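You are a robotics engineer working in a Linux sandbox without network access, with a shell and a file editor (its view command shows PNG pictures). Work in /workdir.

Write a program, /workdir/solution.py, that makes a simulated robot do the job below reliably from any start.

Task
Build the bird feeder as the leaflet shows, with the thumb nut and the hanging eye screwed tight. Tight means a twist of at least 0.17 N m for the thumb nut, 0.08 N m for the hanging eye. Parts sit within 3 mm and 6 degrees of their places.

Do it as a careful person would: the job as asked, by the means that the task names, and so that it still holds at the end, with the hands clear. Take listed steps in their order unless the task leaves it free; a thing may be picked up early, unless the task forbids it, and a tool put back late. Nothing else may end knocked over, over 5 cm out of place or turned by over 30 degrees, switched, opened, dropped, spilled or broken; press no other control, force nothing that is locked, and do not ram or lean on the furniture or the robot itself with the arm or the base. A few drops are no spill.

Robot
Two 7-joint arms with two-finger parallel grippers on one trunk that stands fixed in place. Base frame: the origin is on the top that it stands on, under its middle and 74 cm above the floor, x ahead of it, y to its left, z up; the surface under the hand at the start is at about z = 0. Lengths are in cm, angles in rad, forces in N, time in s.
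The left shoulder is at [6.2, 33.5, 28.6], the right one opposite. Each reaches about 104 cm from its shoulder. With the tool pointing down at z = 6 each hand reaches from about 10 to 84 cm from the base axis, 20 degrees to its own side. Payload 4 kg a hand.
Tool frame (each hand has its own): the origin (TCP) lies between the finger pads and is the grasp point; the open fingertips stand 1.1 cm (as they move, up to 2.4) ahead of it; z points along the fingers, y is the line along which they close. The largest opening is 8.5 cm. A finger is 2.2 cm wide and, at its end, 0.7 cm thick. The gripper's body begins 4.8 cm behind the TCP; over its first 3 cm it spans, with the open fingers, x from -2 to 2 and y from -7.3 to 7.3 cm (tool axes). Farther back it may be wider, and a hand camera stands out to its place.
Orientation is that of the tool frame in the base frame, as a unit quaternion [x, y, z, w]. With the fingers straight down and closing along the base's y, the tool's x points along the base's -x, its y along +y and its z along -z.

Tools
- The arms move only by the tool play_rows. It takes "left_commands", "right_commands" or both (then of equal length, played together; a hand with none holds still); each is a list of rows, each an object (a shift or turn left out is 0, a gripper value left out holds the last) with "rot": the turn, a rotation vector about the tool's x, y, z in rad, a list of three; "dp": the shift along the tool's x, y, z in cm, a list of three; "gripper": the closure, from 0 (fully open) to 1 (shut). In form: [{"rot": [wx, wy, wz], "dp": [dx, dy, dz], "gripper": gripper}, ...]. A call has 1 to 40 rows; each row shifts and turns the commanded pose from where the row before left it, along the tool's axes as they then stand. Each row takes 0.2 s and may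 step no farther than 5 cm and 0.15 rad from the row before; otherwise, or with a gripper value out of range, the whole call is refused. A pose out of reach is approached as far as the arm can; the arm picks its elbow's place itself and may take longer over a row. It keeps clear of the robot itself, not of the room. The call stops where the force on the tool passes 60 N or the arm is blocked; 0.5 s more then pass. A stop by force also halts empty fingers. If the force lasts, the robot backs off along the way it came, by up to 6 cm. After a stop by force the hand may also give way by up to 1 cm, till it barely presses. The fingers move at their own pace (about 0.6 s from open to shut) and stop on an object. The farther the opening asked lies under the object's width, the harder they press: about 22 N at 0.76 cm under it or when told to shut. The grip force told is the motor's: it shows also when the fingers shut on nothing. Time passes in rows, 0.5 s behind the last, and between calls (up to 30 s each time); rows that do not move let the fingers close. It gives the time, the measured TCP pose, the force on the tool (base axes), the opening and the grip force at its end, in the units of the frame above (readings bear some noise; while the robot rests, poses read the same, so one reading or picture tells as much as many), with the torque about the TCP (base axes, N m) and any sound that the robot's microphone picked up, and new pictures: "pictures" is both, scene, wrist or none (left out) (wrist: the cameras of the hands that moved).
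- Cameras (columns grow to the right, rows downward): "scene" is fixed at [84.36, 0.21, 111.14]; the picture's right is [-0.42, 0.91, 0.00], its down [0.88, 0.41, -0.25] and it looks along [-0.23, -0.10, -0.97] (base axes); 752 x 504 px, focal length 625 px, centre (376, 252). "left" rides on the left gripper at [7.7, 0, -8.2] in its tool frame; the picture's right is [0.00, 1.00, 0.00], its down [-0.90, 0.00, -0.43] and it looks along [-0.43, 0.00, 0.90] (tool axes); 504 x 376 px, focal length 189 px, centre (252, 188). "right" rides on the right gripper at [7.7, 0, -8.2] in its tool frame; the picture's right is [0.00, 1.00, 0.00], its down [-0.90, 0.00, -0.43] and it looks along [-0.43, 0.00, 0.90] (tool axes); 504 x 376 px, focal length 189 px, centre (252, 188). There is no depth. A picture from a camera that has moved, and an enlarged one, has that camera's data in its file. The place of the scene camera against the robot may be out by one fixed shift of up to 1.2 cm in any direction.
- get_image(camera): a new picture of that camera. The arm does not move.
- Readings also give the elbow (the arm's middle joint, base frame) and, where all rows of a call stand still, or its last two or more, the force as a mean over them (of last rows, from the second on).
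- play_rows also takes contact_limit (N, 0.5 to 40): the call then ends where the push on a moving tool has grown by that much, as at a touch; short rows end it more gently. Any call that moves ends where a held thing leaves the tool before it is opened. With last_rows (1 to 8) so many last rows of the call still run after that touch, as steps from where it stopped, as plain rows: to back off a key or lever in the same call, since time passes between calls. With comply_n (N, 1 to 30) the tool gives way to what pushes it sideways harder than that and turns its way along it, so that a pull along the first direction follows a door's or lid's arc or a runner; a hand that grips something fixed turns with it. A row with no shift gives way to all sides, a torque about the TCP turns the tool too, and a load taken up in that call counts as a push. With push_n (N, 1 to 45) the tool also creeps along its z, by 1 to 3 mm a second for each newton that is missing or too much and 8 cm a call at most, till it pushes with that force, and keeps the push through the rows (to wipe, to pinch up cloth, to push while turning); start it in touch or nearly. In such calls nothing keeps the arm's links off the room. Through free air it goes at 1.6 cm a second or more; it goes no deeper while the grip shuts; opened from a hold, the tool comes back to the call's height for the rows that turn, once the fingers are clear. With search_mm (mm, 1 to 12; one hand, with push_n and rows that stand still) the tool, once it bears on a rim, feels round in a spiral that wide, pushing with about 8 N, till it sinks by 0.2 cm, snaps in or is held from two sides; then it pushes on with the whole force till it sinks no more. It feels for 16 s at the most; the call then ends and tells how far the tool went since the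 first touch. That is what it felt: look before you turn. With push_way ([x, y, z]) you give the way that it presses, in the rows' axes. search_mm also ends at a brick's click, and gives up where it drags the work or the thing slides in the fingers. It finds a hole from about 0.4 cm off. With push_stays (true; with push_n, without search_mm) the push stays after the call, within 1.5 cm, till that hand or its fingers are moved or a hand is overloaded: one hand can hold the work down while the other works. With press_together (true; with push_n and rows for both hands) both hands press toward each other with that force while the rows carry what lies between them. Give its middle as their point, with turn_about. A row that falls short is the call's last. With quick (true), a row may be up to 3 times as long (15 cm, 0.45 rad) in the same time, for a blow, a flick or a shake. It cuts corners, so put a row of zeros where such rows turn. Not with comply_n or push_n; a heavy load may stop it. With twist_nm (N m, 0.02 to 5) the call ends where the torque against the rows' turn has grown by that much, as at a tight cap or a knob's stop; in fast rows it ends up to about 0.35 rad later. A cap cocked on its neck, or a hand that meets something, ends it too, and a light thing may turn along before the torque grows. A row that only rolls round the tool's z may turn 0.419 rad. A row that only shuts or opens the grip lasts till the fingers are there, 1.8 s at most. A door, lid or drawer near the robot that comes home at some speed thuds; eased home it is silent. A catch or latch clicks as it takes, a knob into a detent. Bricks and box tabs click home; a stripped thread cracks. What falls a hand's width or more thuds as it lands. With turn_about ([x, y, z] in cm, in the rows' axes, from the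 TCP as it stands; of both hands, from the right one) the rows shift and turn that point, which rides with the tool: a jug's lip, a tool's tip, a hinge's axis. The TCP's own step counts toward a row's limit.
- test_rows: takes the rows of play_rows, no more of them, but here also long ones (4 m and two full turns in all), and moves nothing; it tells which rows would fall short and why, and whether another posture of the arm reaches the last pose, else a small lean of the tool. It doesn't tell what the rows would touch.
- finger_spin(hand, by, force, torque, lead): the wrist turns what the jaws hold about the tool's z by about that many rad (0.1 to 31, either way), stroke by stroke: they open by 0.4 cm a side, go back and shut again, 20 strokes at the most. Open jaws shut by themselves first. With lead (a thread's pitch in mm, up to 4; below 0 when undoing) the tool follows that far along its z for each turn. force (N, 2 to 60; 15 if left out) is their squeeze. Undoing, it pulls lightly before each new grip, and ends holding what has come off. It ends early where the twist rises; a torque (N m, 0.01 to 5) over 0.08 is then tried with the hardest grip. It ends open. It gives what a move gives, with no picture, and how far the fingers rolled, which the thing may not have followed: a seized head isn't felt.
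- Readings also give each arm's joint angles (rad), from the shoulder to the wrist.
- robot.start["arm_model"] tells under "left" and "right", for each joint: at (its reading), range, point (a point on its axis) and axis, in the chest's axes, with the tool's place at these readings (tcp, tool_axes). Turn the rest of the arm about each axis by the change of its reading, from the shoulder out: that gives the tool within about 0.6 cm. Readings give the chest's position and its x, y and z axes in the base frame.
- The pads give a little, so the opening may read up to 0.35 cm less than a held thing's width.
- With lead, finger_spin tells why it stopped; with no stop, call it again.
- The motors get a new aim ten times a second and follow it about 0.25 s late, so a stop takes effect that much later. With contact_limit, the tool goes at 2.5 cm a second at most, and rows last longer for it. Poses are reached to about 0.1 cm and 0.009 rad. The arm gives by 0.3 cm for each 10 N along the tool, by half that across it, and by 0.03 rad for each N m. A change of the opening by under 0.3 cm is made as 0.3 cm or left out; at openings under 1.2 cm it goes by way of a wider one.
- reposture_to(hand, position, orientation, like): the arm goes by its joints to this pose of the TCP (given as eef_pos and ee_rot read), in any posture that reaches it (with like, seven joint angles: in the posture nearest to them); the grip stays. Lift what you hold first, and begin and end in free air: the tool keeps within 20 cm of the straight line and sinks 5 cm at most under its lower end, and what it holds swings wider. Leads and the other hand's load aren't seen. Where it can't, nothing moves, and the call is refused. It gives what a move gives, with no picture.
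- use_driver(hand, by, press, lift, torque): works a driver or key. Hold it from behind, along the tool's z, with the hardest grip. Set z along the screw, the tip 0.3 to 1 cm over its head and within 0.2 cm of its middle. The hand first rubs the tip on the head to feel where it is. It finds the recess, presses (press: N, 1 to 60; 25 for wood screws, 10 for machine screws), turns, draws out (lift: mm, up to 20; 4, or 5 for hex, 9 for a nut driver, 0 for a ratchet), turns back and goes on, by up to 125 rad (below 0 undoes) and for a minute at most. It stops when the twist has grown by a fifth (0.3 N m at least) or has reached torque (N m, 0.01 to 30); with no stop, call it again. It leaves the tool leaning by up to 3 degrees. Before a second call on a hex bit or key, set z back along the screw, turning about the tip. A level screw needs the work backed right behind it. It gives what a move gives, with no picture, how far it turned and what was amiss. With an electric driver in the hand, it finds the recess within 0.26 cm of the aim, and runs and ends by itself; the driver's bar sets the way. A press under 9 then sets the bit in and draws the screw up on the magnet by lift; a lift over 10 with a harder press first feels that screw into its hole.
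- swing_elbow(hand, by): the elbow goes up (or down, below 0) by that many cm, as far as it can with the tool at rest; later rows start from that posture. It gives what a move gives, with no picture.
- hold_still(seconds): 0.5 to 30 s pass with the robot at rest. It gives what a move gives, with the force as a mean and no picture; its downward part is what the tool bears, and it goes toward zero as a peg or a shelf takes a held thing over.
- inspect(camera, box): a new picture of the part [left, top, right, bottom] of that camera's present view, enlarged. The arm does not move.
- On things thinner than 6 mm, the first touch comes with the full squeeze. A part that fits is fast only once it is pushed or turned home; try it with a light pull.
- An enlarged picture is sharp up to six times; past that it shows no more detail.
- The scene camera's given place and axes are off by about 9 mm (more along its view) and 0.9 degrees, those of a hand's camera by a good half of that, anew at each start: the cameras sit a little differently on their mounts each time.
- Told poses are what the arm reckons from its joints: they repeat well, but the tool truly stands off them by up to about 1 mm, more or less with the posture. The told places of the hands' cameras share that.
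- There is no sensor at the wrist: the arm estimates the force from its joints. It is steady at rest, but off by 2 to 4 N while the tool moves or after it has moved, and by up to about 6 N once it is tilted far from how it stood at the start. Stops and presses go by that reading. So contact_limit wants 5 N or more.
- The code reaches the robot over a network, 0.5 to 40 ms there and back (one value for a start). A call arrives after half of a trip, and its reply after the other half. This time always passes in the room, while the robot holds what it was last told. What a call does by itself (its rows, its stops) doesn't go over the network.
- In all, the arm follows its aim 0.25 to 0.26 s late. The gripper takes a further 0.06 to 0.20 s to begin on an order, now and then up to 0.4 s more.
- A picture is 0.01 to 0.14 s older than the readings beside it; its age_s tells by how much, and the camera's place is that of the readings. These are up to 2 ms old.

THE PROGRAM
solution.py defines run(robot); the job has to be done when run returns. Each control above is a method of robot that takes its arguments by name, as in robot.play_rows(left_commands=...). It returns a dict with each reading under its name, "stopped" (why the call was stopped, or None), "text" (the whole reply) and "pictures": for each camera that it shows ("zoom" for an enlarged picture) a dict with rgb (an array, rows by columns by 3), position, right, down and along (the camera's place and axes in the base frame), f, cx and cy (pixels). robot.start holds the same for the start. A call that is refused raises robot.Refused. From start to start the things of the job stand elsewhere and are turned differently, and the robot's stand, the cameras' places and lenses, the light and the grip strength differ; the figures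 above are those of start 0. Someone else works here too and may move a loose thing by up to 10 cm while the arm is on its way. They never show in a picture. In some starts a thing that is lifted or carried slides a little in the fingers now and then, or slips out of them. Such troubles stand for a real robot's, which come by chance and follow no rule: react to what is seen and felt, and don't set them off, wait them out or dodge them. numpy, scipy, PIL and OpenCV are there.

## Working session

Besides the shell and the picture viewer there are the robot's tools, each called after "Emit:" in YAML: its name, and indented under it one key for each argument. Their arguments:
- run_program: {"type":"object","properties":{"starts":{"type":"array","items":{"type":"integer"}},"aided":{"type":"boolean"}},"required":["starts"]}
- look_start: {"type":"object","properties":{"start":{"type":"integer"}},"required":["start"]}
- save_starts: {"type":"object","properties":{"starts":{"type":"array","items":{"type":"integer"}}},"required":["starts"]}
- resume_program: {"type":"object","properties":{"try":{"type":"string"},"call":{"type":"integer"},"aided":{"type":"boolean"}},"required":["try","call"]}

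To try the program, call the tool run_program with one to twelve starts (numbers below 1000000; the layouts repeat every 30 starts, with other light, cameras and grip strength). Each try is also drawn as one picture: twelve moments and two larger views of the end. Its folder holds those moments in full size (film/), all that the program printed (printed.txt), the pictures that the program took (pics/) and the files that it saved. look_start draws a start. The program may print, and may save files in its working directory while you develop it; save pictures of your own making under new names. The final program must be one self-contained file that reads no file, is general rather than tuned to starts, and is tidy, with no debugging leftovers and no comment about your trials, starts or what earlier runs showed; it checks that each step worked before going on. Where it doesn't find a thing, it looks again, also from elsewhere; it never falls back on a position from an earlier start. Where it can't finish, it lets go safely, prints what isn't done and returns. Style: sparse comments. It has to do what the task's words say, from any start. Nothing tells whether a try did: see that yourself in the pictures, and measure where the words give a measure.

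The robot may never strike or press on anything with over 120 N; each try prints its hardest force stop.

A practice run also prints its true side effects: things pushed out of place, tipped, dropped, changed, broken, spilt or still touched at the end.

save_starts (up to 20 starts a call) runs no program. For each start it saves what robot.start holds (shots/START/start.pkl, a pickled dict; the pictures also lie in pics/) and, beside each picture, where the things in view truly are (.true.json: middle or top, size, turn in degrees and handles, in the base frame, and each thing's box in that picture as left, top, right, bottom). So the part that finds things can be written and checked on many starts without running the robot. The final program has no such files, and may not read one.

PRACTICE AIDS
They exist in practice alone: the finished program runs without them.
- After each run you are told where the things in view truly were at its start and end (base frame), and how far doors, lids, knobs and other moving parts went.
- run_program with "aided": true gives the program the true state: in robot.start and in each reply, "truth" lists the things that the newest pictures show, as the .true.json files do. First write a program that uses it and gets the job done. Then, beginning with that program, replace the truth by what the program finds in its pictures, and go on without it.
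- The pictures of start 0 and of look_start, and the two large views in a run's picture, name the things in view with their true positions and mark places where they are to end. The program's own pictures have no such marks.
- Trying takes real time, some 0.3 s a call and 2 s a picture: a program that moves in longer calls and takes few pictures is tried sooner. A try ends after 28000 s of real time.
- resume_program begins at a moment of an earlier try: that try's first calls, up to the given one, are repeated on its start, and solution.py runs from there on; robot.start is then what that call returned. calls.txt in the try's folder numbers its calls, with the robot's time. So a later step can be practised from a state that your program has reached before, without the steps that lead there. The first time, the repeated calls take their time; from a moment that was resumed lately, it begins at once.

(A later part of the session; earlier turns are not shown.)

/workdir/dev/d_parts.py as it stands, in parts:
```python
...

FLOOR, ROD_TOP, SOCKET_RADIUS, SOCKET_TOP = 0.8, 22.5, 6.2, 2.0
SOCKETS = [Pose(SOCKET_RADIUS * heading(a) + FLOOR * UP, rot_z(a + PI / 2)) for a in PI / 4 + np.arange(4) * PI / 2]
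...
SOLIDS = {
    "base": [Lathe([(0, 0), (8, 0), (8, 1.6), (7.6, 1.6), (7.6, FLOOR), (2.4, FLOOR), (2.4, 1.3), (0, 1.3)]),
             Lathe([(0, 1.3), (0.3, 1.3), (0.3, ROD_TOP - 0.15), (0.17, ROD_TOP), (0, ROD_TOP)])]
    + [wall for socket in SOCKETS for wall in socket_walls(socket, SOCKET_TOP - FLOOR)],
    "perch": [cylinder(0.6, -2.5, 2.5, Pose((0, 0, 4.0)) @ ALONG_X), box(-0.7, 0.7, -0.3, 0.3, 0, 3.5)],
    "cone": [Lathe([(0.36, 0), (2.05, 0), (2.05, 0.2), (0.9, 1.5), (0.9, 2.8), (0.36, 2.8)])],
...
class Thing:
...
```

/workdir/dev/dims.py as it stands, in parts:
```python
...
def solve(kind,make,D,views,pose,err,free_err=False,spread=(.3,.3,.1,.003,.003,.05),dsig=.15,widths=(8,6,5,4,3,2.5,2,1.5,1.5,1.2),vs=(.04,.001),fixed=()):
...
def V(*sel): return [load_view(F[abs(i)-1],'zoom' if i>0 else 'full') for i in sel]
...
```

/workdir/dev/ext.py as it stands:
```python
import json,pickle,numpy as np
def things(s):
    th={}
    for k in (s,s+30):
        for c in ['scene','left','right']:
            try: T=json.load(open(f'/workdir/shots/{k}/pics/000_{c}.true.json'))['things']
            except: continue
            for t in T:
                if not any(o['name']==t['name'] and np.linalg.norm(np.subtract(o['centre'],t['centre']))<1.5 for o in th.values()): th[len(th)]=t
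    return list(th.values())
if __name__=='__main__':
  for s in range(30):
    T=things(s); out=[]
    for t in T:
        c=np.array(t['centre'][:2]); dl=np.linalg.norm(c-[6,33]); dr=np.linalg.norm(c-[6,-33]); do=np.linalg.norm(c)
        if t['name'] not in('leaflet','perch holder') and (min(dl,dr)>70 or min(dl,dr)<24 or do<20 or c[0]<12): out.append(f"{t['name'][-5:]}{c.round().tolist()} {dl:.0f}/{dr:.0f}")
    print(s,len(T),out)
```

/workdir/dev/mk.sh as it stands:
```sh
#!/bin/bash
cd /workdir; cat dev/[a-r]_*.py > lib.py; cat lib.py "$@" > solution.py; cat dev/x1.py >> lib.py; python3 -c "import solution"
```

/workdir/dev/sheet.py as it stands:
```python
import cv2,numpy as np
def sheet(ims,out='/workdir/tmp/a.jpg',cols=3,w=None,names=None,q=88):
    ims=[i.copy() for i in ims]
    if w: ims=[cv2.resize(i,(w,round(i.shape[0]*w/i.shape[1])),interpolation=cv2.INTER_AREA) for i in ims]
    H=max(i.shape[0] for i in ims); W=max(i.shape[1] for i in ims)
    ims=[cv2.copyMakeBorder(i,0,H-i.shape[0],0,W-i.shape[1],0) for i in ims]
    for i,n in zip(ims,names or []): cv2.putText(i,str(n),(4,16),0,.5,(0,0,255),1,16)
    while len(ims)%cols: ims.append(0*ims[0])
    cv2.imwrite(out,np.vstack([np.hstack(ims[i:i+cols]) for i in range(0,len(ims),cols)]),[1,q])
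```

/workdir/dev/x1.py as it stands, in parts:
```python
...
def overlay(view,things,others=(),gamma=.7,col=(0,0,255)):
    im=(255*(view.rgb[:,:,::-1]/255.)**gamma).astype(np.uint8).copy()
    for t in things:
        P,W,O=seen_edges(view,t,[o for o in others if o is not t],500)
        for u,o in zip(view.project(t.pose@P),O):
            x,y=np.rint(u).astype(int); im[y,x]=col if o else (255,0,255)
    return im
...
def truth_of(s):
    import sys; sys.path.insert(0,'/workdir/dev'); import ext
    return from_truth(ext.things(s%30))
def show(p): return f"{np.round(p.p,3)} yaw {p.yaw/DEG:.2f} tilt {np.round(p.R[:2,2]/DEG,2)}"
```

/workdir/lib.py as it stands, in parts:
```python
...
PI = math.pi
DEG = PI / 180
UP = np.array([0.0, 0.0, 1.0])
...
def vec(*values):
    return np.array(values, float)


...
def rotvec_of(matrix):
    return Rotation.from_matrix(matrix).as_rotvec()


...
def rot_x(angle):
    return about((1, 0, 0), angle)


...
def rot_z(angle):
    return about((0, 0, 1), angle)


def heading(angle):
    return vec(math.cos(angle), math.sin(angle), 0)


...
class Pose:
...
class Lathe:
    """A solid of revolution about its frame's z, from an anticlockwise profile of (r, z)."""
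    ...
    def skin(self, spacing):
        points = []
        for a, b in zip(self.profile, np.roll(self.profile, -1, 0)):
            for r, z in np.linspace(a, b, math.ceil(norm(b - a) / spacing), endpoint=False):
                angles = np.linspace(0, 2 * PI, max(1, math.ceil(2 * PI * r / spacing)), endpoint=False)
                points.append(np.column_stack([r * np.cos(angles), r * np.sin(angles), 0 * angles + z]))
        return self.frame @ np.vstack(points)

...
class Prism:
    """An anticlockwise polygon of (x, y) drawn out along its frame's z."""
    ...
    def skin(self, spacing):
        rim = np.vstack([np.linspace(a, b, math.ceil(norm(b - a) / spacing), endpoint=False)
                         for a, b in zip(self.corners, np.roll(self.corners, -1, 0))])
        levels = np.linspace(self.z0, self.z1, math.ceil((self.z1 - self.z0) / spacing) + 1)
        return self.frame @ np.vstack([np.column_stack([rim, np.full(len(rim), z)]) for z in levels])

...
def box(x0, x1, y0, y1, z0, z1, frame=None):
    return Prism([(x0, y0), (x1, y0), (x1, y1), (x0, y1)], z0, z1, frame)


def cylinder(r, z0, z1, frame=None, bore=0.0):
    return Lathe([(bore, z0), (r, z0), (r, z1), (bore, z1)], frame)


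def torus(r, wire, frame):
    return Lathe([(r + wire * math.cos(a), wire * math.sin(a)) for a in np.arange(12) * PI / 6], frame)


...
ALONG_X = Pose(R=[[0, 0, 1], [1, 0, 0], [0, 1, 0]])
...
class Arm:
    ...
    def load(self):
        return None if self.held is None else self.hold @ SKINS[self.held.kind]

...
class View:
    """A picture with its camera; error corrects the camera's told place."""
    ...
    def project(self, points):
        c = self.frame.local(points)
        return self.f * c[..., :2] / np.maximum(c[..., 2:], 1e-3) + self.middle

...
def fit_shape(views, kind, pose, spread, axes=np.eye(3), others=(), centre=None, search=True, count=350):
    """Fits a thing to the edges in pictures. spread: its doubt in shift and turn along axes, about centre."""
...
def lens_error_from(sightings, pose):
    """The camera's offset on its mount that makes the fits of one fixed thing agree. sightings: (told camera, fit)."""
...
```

View /workdir/tmp/a.jpg

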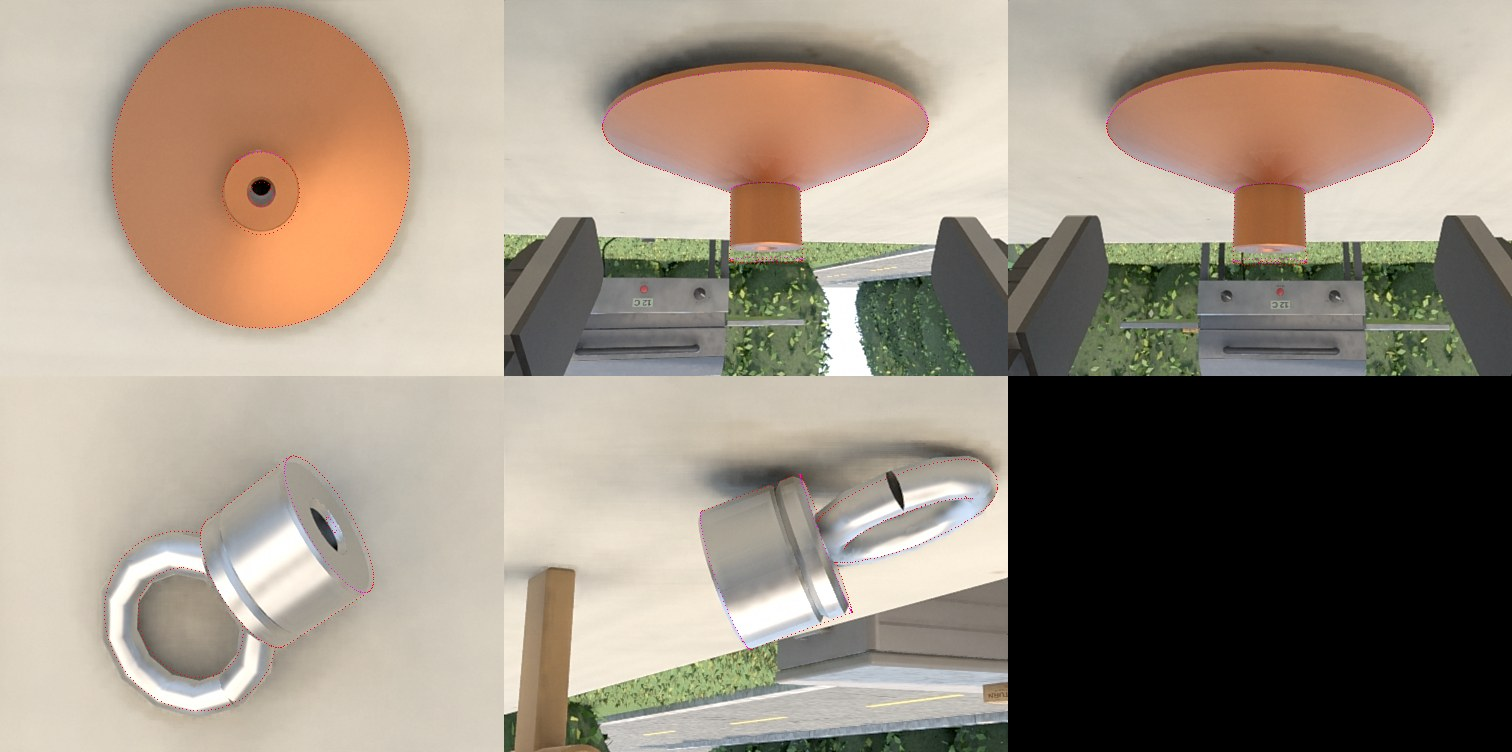

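```bash
cd /workdir; cat > tmp/s.py <<'E'
import sys; sys.path[:0]=['/workdir','/workdir/dev']
from dims import *
views=V(35,36,37,-35,-36,-37); r=G('roof')[0]
def mk(R,z0,z1,kr,kz,H,b): return [Lathe([(b,z0),(R,z0),(R,z1),(kr,kz),(kr,H),(b,H)])]
D=dict(R=5.5,z0=.72,z1=.92,kr=1.2,kz=2.64,H=4.6,b=.37); SOLIDS['roof']=mk(**D)
S=[]
for v in views:
    f=fit_shape([v],'roof',r.pose,[.7,.7,.7,.01,.01,.001]); S.append((v.told,v.frame,f)); print(show(f.pose),f.support)
err,pose,rms=lens_error_from(S,r.pose); print(np.round(err.p,3),np.round(rotvec_of(err.R)/DEG,3),show(pose),rms)
for k in range(2): pose,err,D=solve('roof',mk,D,views,pose,err,True,spread=(.05,.05,.03,.003,.003,.001),dsig=.1,widths=(3,2.5,2,1.5,1.5,1.2))
pickle.dump((err.p,err.R),open('/workdir/tmp/err1r.pkl','wb'))
ims=[overlay(views[i],[Thing('roof',pose)]) for i in (0,1,2)]
views=V(32,33)
for v in views: v.frame=v.told@err
R=rot_z(173*DEG)@rot_x(108*DEG)
c=[t for t in __import__('ext').things(1) if t['name']=='hanging eye'][0]
p=Pose(np.array(c['centre'])-R@vec(0,0,1.95),R)
def mke(R,H,b,rr,w,rz): return [Lathe([(b,0),(R,0),(R,H),(0,H),(0,1.),(b,1.)]),torus(rr,w,Pose((0,0,rz),rot_x(PI/2)))]
D=dict(R=1,H=1.46,b=.33,rr=1.08,w=.27,rz=2.56); SOLIDS['eye']=mke(**D)
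for v in views: f=fit_shape([v],'eye',p,[.3,.3,.3,.03,.03,.1]); print(round(f.support,2),show(f.pose))
pose=f.pose
for k in range(2): pose,_,D=solve('eye',mke,D,views,pose,err,False,spread=(.1,.1,.1,.03,.03,.05),dsig=.1)
print(pose.R, (pose@np.vstack([s.skin(.05) for s in SOLIDS['eye']]))[:,2].min())
ims+=[overlay(v,[Thing('eye',pose)]) for v in views]
sheet(ims)
E
python3 tmp/s.py
```

```text
[ 6.4643e+01 -4.2393e+01 -2.7000e-02] yaw -79.00 tilt [0.11 0.33] 0.9291165471076965
[ 64.973 -42.285  -0.083] yaw -79.00 tilt [-0.22  0.2 ] 0.9295154213905334
[ 6.5073e+01 -4.2304e+01 -6.4000e-02] yaw -79.00 tilt [-0.18  0.31] 0.9431072473526001
[ 6.4654e+01 -4.2440e+01 -3.2000e-02] yaw -79.00 tilt [-0.04  0.07] 0.9924242496490479
[ 64.965 -42.288  -0.097] yaw -79.00 tilt [-0.06  0.07] 0.8871794939041138
[ 65.067 -42.309  -0.084] yaw -79.00 tilt [-0.03  0.09] 0.8775510191917419
[-0.341  0.1    0.054] [ 0.058  0.34  -0.423] [ 6.4922e+01 -4.2520e+01 -2.3000e-02] yaw -153.00 tilt [0.03 0.05] 0.3556028553675894
roof [ 6.4901e+01 -4.2539e+01 -2.2000e-02] yaw -153.00 tilt [0.04 0.16] {'R': '5.494±0.026', 'z0': '0.731±0.046', 'z1': '0.935±0.045', 'kr': '1.181±0.008', 'kz': '2.651±0.047', 'H': '4.571±0.049', 'b': '0.371±0.018'}
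   support [np.float64(0.96), np.float64(0.95), np.float64(0.95), np.float64(1.0), np.float64(0.87), np.float64(0.87)]
err [-0.378  0.158  0.069] [ 0.24   0.386 -0.24 ] [0.0895 0.0635 0.0936 0.0022 0.0049 0.0034] pert [0.012  0.0085 0.0049 0.0001 0.0001 0.0001]
roof [ 6.4898e+01 -4.2546e+01 -2.4000e-02] yaw -153.00 tilt [0.05 0.19] {'R': '5.495±0.026', 'z0': '0.734±0.046', 'z1': '0.937±0.045', 'kr': '1.181±0.008', 'kz': '2.653±0.047', 'H': '4.552±0.049', 'b': '0.370±0.020'}
   support [np.float64(0.96), np.float64(0.95), np.float64(0.96), np.float64(1.0), np.float64(0.86), np.float64(0.85)]
err [-0.379  0.158  0.065] [ 0.243  0.376 -0.26 ] [0.0896 0.0635 0.0936 0.0022 0.0049 0.0034] pert [0.011  0.0084 0.0047 0.0001 0.0001 0.0001]
0.65 [73.649 -7.371  1.37 ] yaw 173.41 tilt [ 6.36 54.44]
0.71 [73.622 -7.296  1.416] yaw 172.22 tilt [ 7.38 53.91]
eye [73.653 -7.312  1.408] yaw 173.07 tilt [ 6.59 54.02] {'R': '1.004±0.005', 'H': '1.359±0.007', 'b': '0.275±0.018', 'rr': '1.073±0.005', 'w': '0.281±0.003', 'rz': '2.561±0.011'}
   support [np.float64(0.78), np.float64(0.82)]
eye [73.655 -7.313  1.406] yaw 173.08 tilt [ 6.58 54.02] {'R': '1.004±0.005', 'H': '1.358±0.007', 'b': '0.267±0.018', 'rr': '1.073±0.005', 'w': '0.281±0.003', 'rz': '2.561±0.010'}
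   support [np.float64(0.79), np.float64(0.83)]
[[-0.99272098  0.03646163  0.11478506]
 [ 0.12042989  0.31084778  0.94279918]
 [-0.00130469  0.94976008 -0.31297619]] -0.005674252881471942
```

```bash
cd /workdir; ls runs/009_start1/*.pkl | xargs -n1 basename | tr '\n' ' '; cat > tmp/s.py <<'E'
import sys; sys.path[:0]=['/workdir','/workdir/dev']
from dims import *
import ext
e=Pose(*pickle.load(open('tmp/err1.pkl','rb')))
r=G('ring')[0]; print(show(r.pose))
ims=[]
for v in V(23,24,25):
    v.frame=v.told@e
    im=(255*(v.rgb[:,:,::-1]/255.)**.6).astype(np.uint8).copy()
    for k in range(4):
        for z in (0,3.2): cv2.circle(im,tuple(np.rint(v.project(r.pose@(2.9*heading(k*PI/2)+z*UP))).astype(int)),3,(0,0,255),-1)
    ims.append(im)
ims+=[(255*(v.rgb[:,:,::-1]/255.)**.6).astype(np.uint8) for v in V(18,21,30)]
sheet(ims)
import collections
c=collections.Counter()
for s in range(30):
    for t in ext.things(s): c[t['name'],tuple(t['size']),t['tilt'],t['foot_top_z'][0]]+=1
for k in sorted(c): print(k,c[k])
E
python3 tmp/s.py; ls tmp pics | head -60
```

```text
v01_base.pkl v02_tip.pkl v03_base.pkl v04_tip.pkl v05_base.pkl v06_tip.pkl v07_tiplean.pkl v08_tiplean.pkl v09_tiplean.pkl v10_sock.pkl v11_basenear.pkl v12_sock.pkl v13_basenear.pkl v14_basenear.pkl v15_sock.pkl v16_basenear.pkl v17_cone_top.pkl v18_cone_side.pkl v19_cone_side.pkl v20_nut_top.pkl v21_nut_side.pkl v22_nut_side.pkl v23_ring_top.pkl v24_ring_side.pkl v25_ring_side.pkl v26_tube_top.pkl v27_tube_side.pkl v28_tube_side.pkl v29_perch_top.pkl v30_perch_side.pkl v31_perch_side.pkl v32_eye_top.pkl v33_eye_side.pkl v34_holder_side.pkl v35_roof_top.pkl v36_roof_side.pkl v37_roof_side.pkl [33.1 12.1  0. ] yaw -143.00 tilt [0. 0.]
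('feeder base', (16.0, 16.0, 22.5), 0, 0.0) 30
('feeder roof', (11.0, 11.0, 4.6), 0, 0.0) 30
('hanging eye', (3.0, 2.0, 3.9), 108, -0.8) 30
('leaflet', (42.0, 19.3, 26.5), 0, 0.0) 30
('perch', (5.0, 1.2, 4.6), 0, 0.0) 113
('perch', (5.0, 1.2, 4.6), 0, 1.2) 5
('perch', (5.0, 1.2, 4.6), 68, -0.3) 1
('perch', (5.0, 1.2, 4.6), 86, -0.3) 1
('perch holder', (6.0, 19.0, 2.2), 0, 0.0) 30
('port ring', (5.9, 5.9, 3.2), 0, 0.0) 60
('seed cone', (4.1, 4.1, 2.8), 0, 0.0) 30
('seed tube', (5.0, 5.0, 5.5), 0, 0.0) 60
('thumb nut', (2.5, 2.5, 1.5), 0, 0.0) 30
pics:

tmp:
a.jpg
b.jpg
c.jpg
err1.pkl
err1r.pkl
f1.py
f2.py
m0.jpg
m12.jpg
m18.jpg
m24.jpg
m30.jpg
m6.jpg
mont.py
s.py
sum.py
sum.txt
sum2.py
```

View /workdir/tmp/a.jpg

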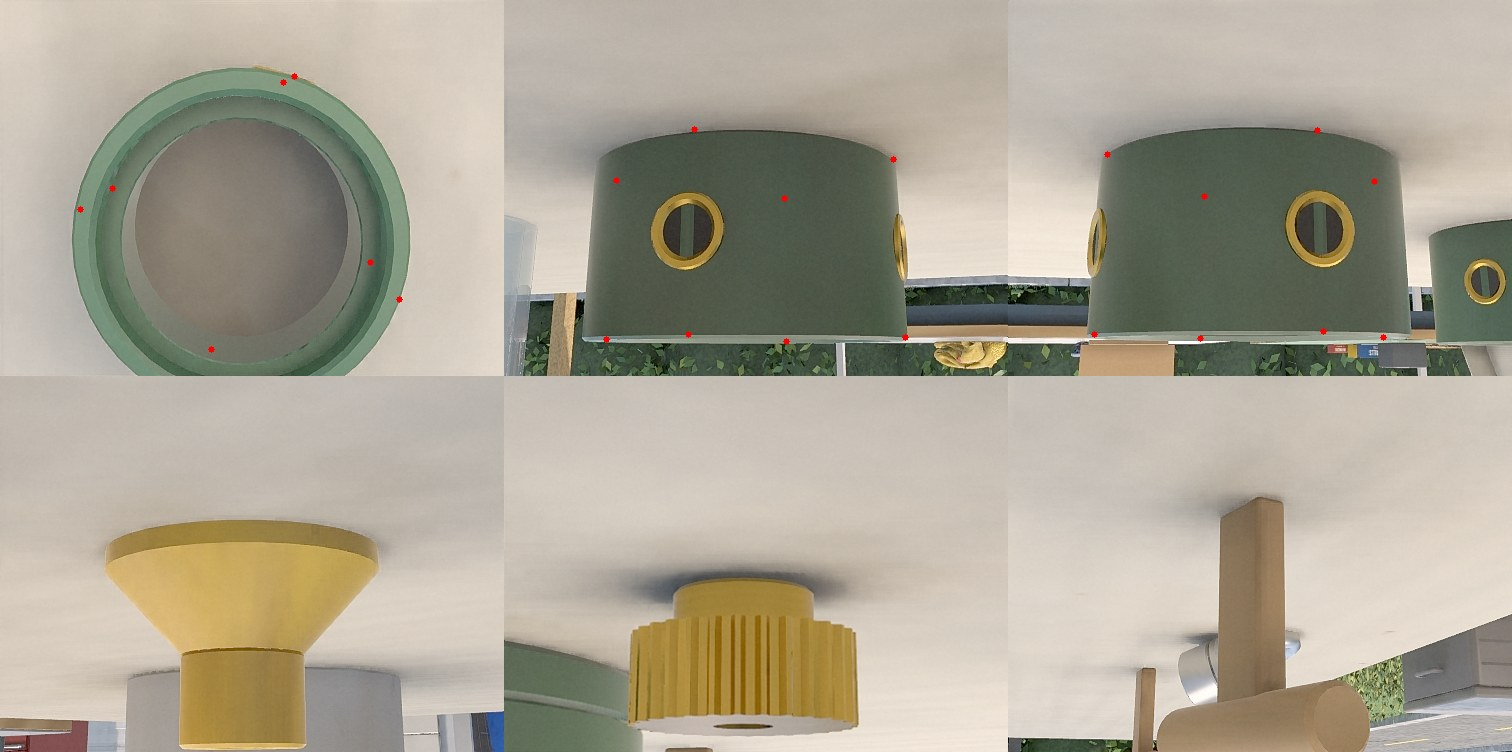

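```bash
cd /workdir; for r in runs/00[2-8]*; do echo $r $(ls $r | head -20 | tr '\n' ' ') $(ls $r/pics 2>/dev/null| grep png | tr '\n' ' ' | cut -c1-400); done
```

```text
runs/002_start1 pics 000_left.png 000_right.png 000_scene.png
runs/004_start1 base.png calls.txt eye.png film film.png holder.png leaf.png leaf0.png leaf1.png leaf2.png leaf3.png leaf4.png leaf5.png leaf6.png pics printed.txt rings.png rod.png roof.png solution.py 000_left.png 000_right.png 000_scene.png 001_zoom.png 002_zoom.png 003_zoom.png 004_zoom.png 005_zoom.png 006_zoom.png 007_zoom.png 008_zoom.png 009_zoom.png 010_zoom.png 011_zoom.png 012_zoom.png 013_zoom.png 014_zoom.png
runs/005_start1 calls.txt film film.png g_back.pkl g_front.pkl g_front_mid.pkl g_front_shut.pkl g_side.pkl g_side2.pkl l_shut.pkl pics printed.txt solution.py 000_left.png 000_right.png 000_scene.png 003_zoom.png 005_zoom.png 006_left.png 020_zoom.png 023_zoom.png 025_zoom.png 027_zoom.png
runs/006_start1 calls.txt film film.png g_back.pkl g_side.pkl g_side2.pkl g_tilt.pkl l.pkl pics printed.txt solution.py 000_left.png 000_right.png 000_scene.png 003_zoom.png 006_zoom.png 008_zoom.png 012_left.png 013_zoom.png
runs/007_start1 calls.txt film film.png pics printed.txt solution.py 000_left.png 000_right.png 000_scene.png
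runs/008_start1 calls.txt film film.png pics printed.txt solution.py 000_left.png 000_right.png 000_scene.png 029_right.png 030_zoom.png
```

```bash
cd /workdir; python3 -c "
import sys; sys.path[:0]=['dev']
from sheet import *
sheet([cv2.imread(f'runs/004_start1/{n}.png') for n in ('leaf','leaf3','leaf5','leaf6')],cols=2)"
```

```text
(no output)
```

View /workdir/tmp/a.jpg

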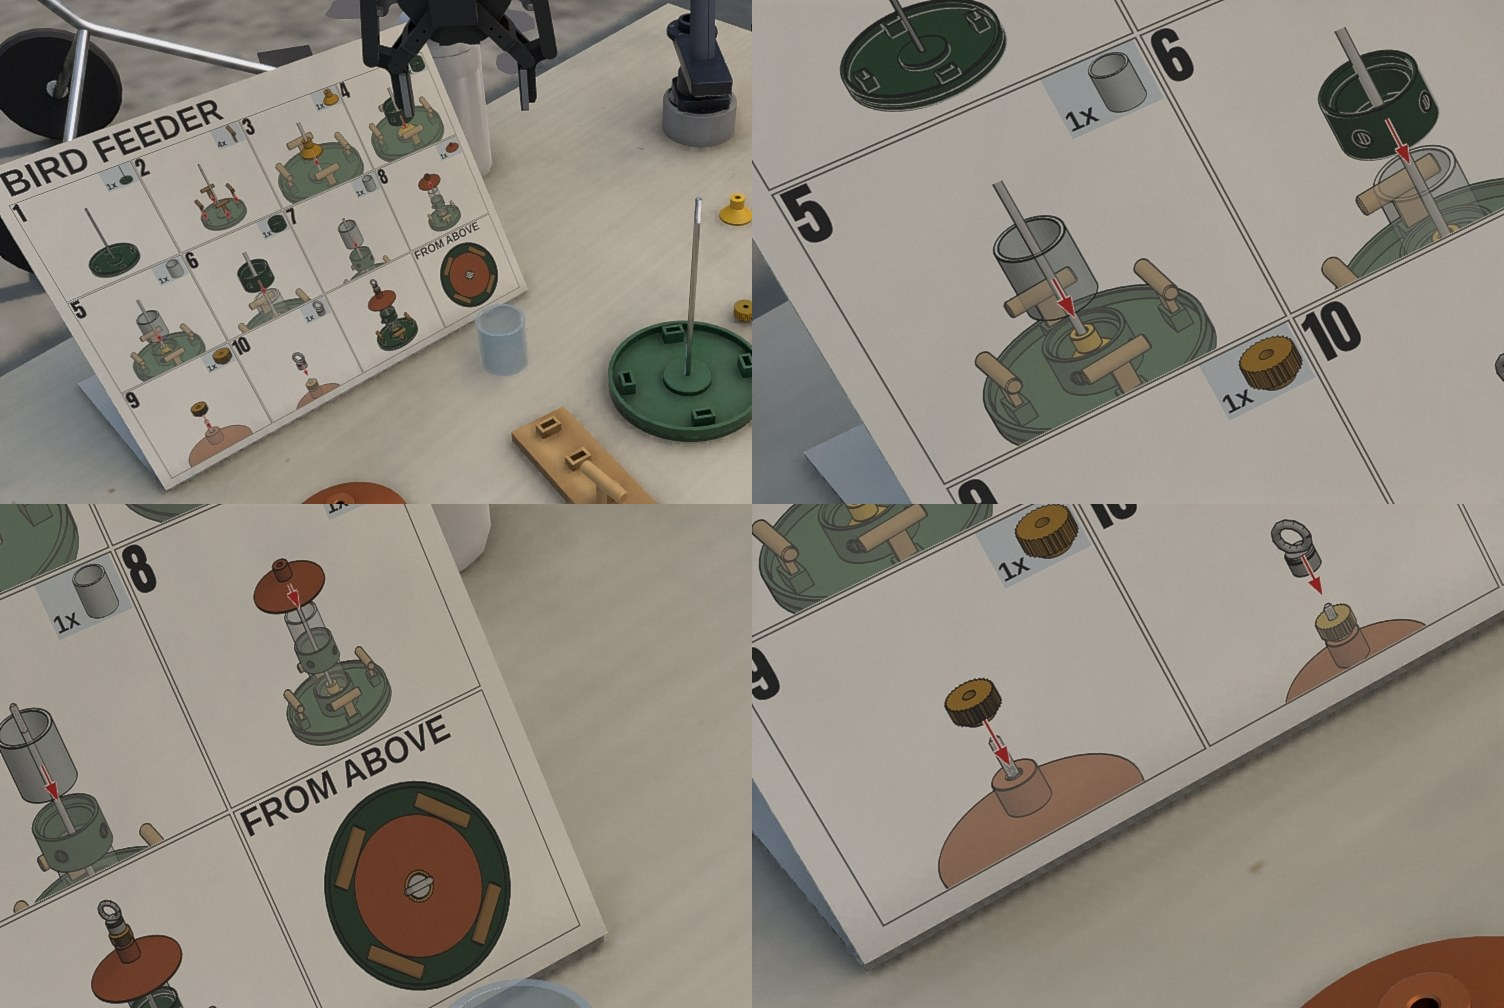

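```bash
cd /workdir; python3 - <<'E'
s=open('dev/d_parts.py').read()
a=s.index('FLOOR, ROD_TOP'); b=s.index('SKINS =')
s=s[:a]+'''FLOOR, BOSS_TOP, ROD_TOP, SOCKET_RADIUS, SOCKET_TOP = 0.8, 1.3, 22.5, 6.2, 2.1
SOCKETS = [Pose(SOCKET_RADIUS * heading(a) + FLOOR * UP, rot_z(a + PI / 2)) for a in PI / 4 + np.arange(4) * PI / 2]


def socket_walls(frame, height):
    walls = []
    for side in (frame, frame @ Pose(R=rot_z(PI))):
        walls += [box(0.75, 1.04, -0.64, 0.64, 0, height, side), box(-0.75, 0.75, 0.35, 0.64, 0, height, side)]
    return walls


SOLIDS = {
    "base": [Lathe([(0, 0), (8, 0), (8, 1.65), (7.56, 1.65), (7.56, FLOOR), (2.41, FLOOR), (2.41, BOSS_TOP), (0, BOSS_TOP)]),
             Lathe([(0, BOSS_TOP), (0.3, BOSS_TOP), (0.3, ROD_TOP - 0.15), (0.2, ROD_TOP), (0, ROD_TOP)])]
    + [wall for socket in SOCKETS for wall in socket_walls(socket, SOCKET_TOP - FLOOR)],
    "perch": [Lathe([(0, -2.5), (0.5, -2.5), (0.6, -2.4), (0.6, 2.4), (0.5, 2.5), (0, 2.5)], Pose((0, 0, 4.0)) @ ALONG_X),
              box(-0.68, 0.68, -0.28, 0.28, 0, 3.5)],
    "cone": [Lathe([(0.37, 0), (2.05, 0), (2.05, 0.3), (0.9, 1.5), (0.9, 2.78), (0.37, 2.78)])],
    "ring": [Lathe([(2.55, 0), (2.95, 0), (2.95, 3.18), (2.55, 3.18), (2.55, 2.5), (2.19, 2.5), (2.19, 0.7), (2.55, 0.7)])],
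    "tube": [cylinder(2.5, 0, 5.47, bore=2.18)],
    "roof": [Lathe([(0.37, 0.72), (5.5, 0.72), (5.5, 0.92), (1.18, 2.65), (1.18, 4.58), (0.37, 4.58)])],
    "nut": [Lathe([(0.33, 0), (0.8, 0), (0.8, 0.5), (1.26, 0.5), (1.26, 1.5), (0.33, 1.5)])],
    "eye": [Lathe([(0.3, 0), (1, 0), (1, 1.38), (0, 1.38), (0, 1.1), (0.3, 1.1)]),
            torus(1.075, 0.28, Pose((0, 0, 2.56), rot_x(PI / 2)))],
    "holder": [box(-3, 3, -9.5, 9.5, 0, 1.2)]
    + [wall for y in (-6.75, -2.25, 2.25, 6.75) for wall in socket_walls(Pose((0, y, 1.2)), 1.0)],
    "leaflet": [Prism([(-9.7, 0), (9.7, 0), (9.7, 26.5), (3.5, 26.5)], -21, 21, ALONG_X)],
    "trunk": [cylinder(5.5, 0, 11), cylinder(4.5, 0, 150, Pose((-7.5, 0, 0)))],
}
'''+s[b:]
open('dev/d_parts.py','w').write(s)
E
dev/mk.sh; cat > tmp/s.py <<'E'
import sys; sys.path[:0]=['/workdir','/workdir/dev']
from dims import *
e=Pose(*pickle.load(open('tmp/err1.pkl','rb')))
views=V(34,-34,-1,-3,-5)
for v in views: v.frame=v.told@e
h=G('holder')[0]
def mk(a,b,H,st,y1,y2,ix,iy,ox,oy,rot=0):
    S=[box(-a,a,-b,b,0,H)]
    for y in (-y2,-y1,y1,y2):
        f=Pose((0,y,0))
        for s in (f,f@Pose(R=rot_z(PI))): S+=[box(ix,ox,-oy,oy,H,st,s),box(-ix,ix,iy,oy,H,st,s)]
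    return S
D=dict(a=3,b=9.5,H=1.2,st=2.2,y1=2.25,y2=6.75,ix=.75,iy=.35,ox=1.04,oy=.64); pose=h.pose
for k in range(2): pose,_,D=solve('holder',mk,D,views,pose,e,spread=(.1,.1,.05,.003,.003,.02))
ims=[overlay(v,[Thing('holder',pose)]) for v in views[:3]]
for s in (0,1,2):
    st=pickle.load(open(f'shots/{s}/start.pkl','rb')); v=View(st['pictures']['scene']); l=[t for t in truth_of(s) if t.kind=='leaflet']
    ims.append(cv2.resize(overlay(v,l),(504,338)))
sheet(ims)
E
python3 tmp/s.py
```

```text
holder [ 6.2121e+01 -2.0765e+01  4.3000e-02] yaw 119.19 tilt [-0.03  0.09] {'a': '2.995±0.024', 'b': '9.462±0.027', 'H': '1.142±0.013', 'st': '2.134±0.016', 'y1': '2.311±0.017', 'y2': '7.320±0.021', 'ix': '0.912±0.027', 'iy': '0.178±0.020', 'ox': '0.941±0.033', 'oy': '0.498±0.012'}
   support [np.float64(0.87), np.float64(0.85), np.float64(0.87), np.float64(0.87), np.float64(0.81)]
holder [ 6.2108e+01 -2.0795e+01  5.3000e-02] yaw 119.17 tilt [-0.07  0.11] {'a': '3.000±0.025', 'b': '9.489±0.026', 'H': '1.144±0.014', 'st': '2.131±0.016', 'y1': '2.495±0.014', 'y2': '7.513±0.020', 'ix': '1.006±0.021', 'iy': '0.339±0.015', 'ox': '0.990±0.031', 'oy': '0.646±0.008'}
   support [np.float64(0.91), np.float64(0.92), np.float64(0.84), np.float64(0.84), np.float64(0.83)]
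```

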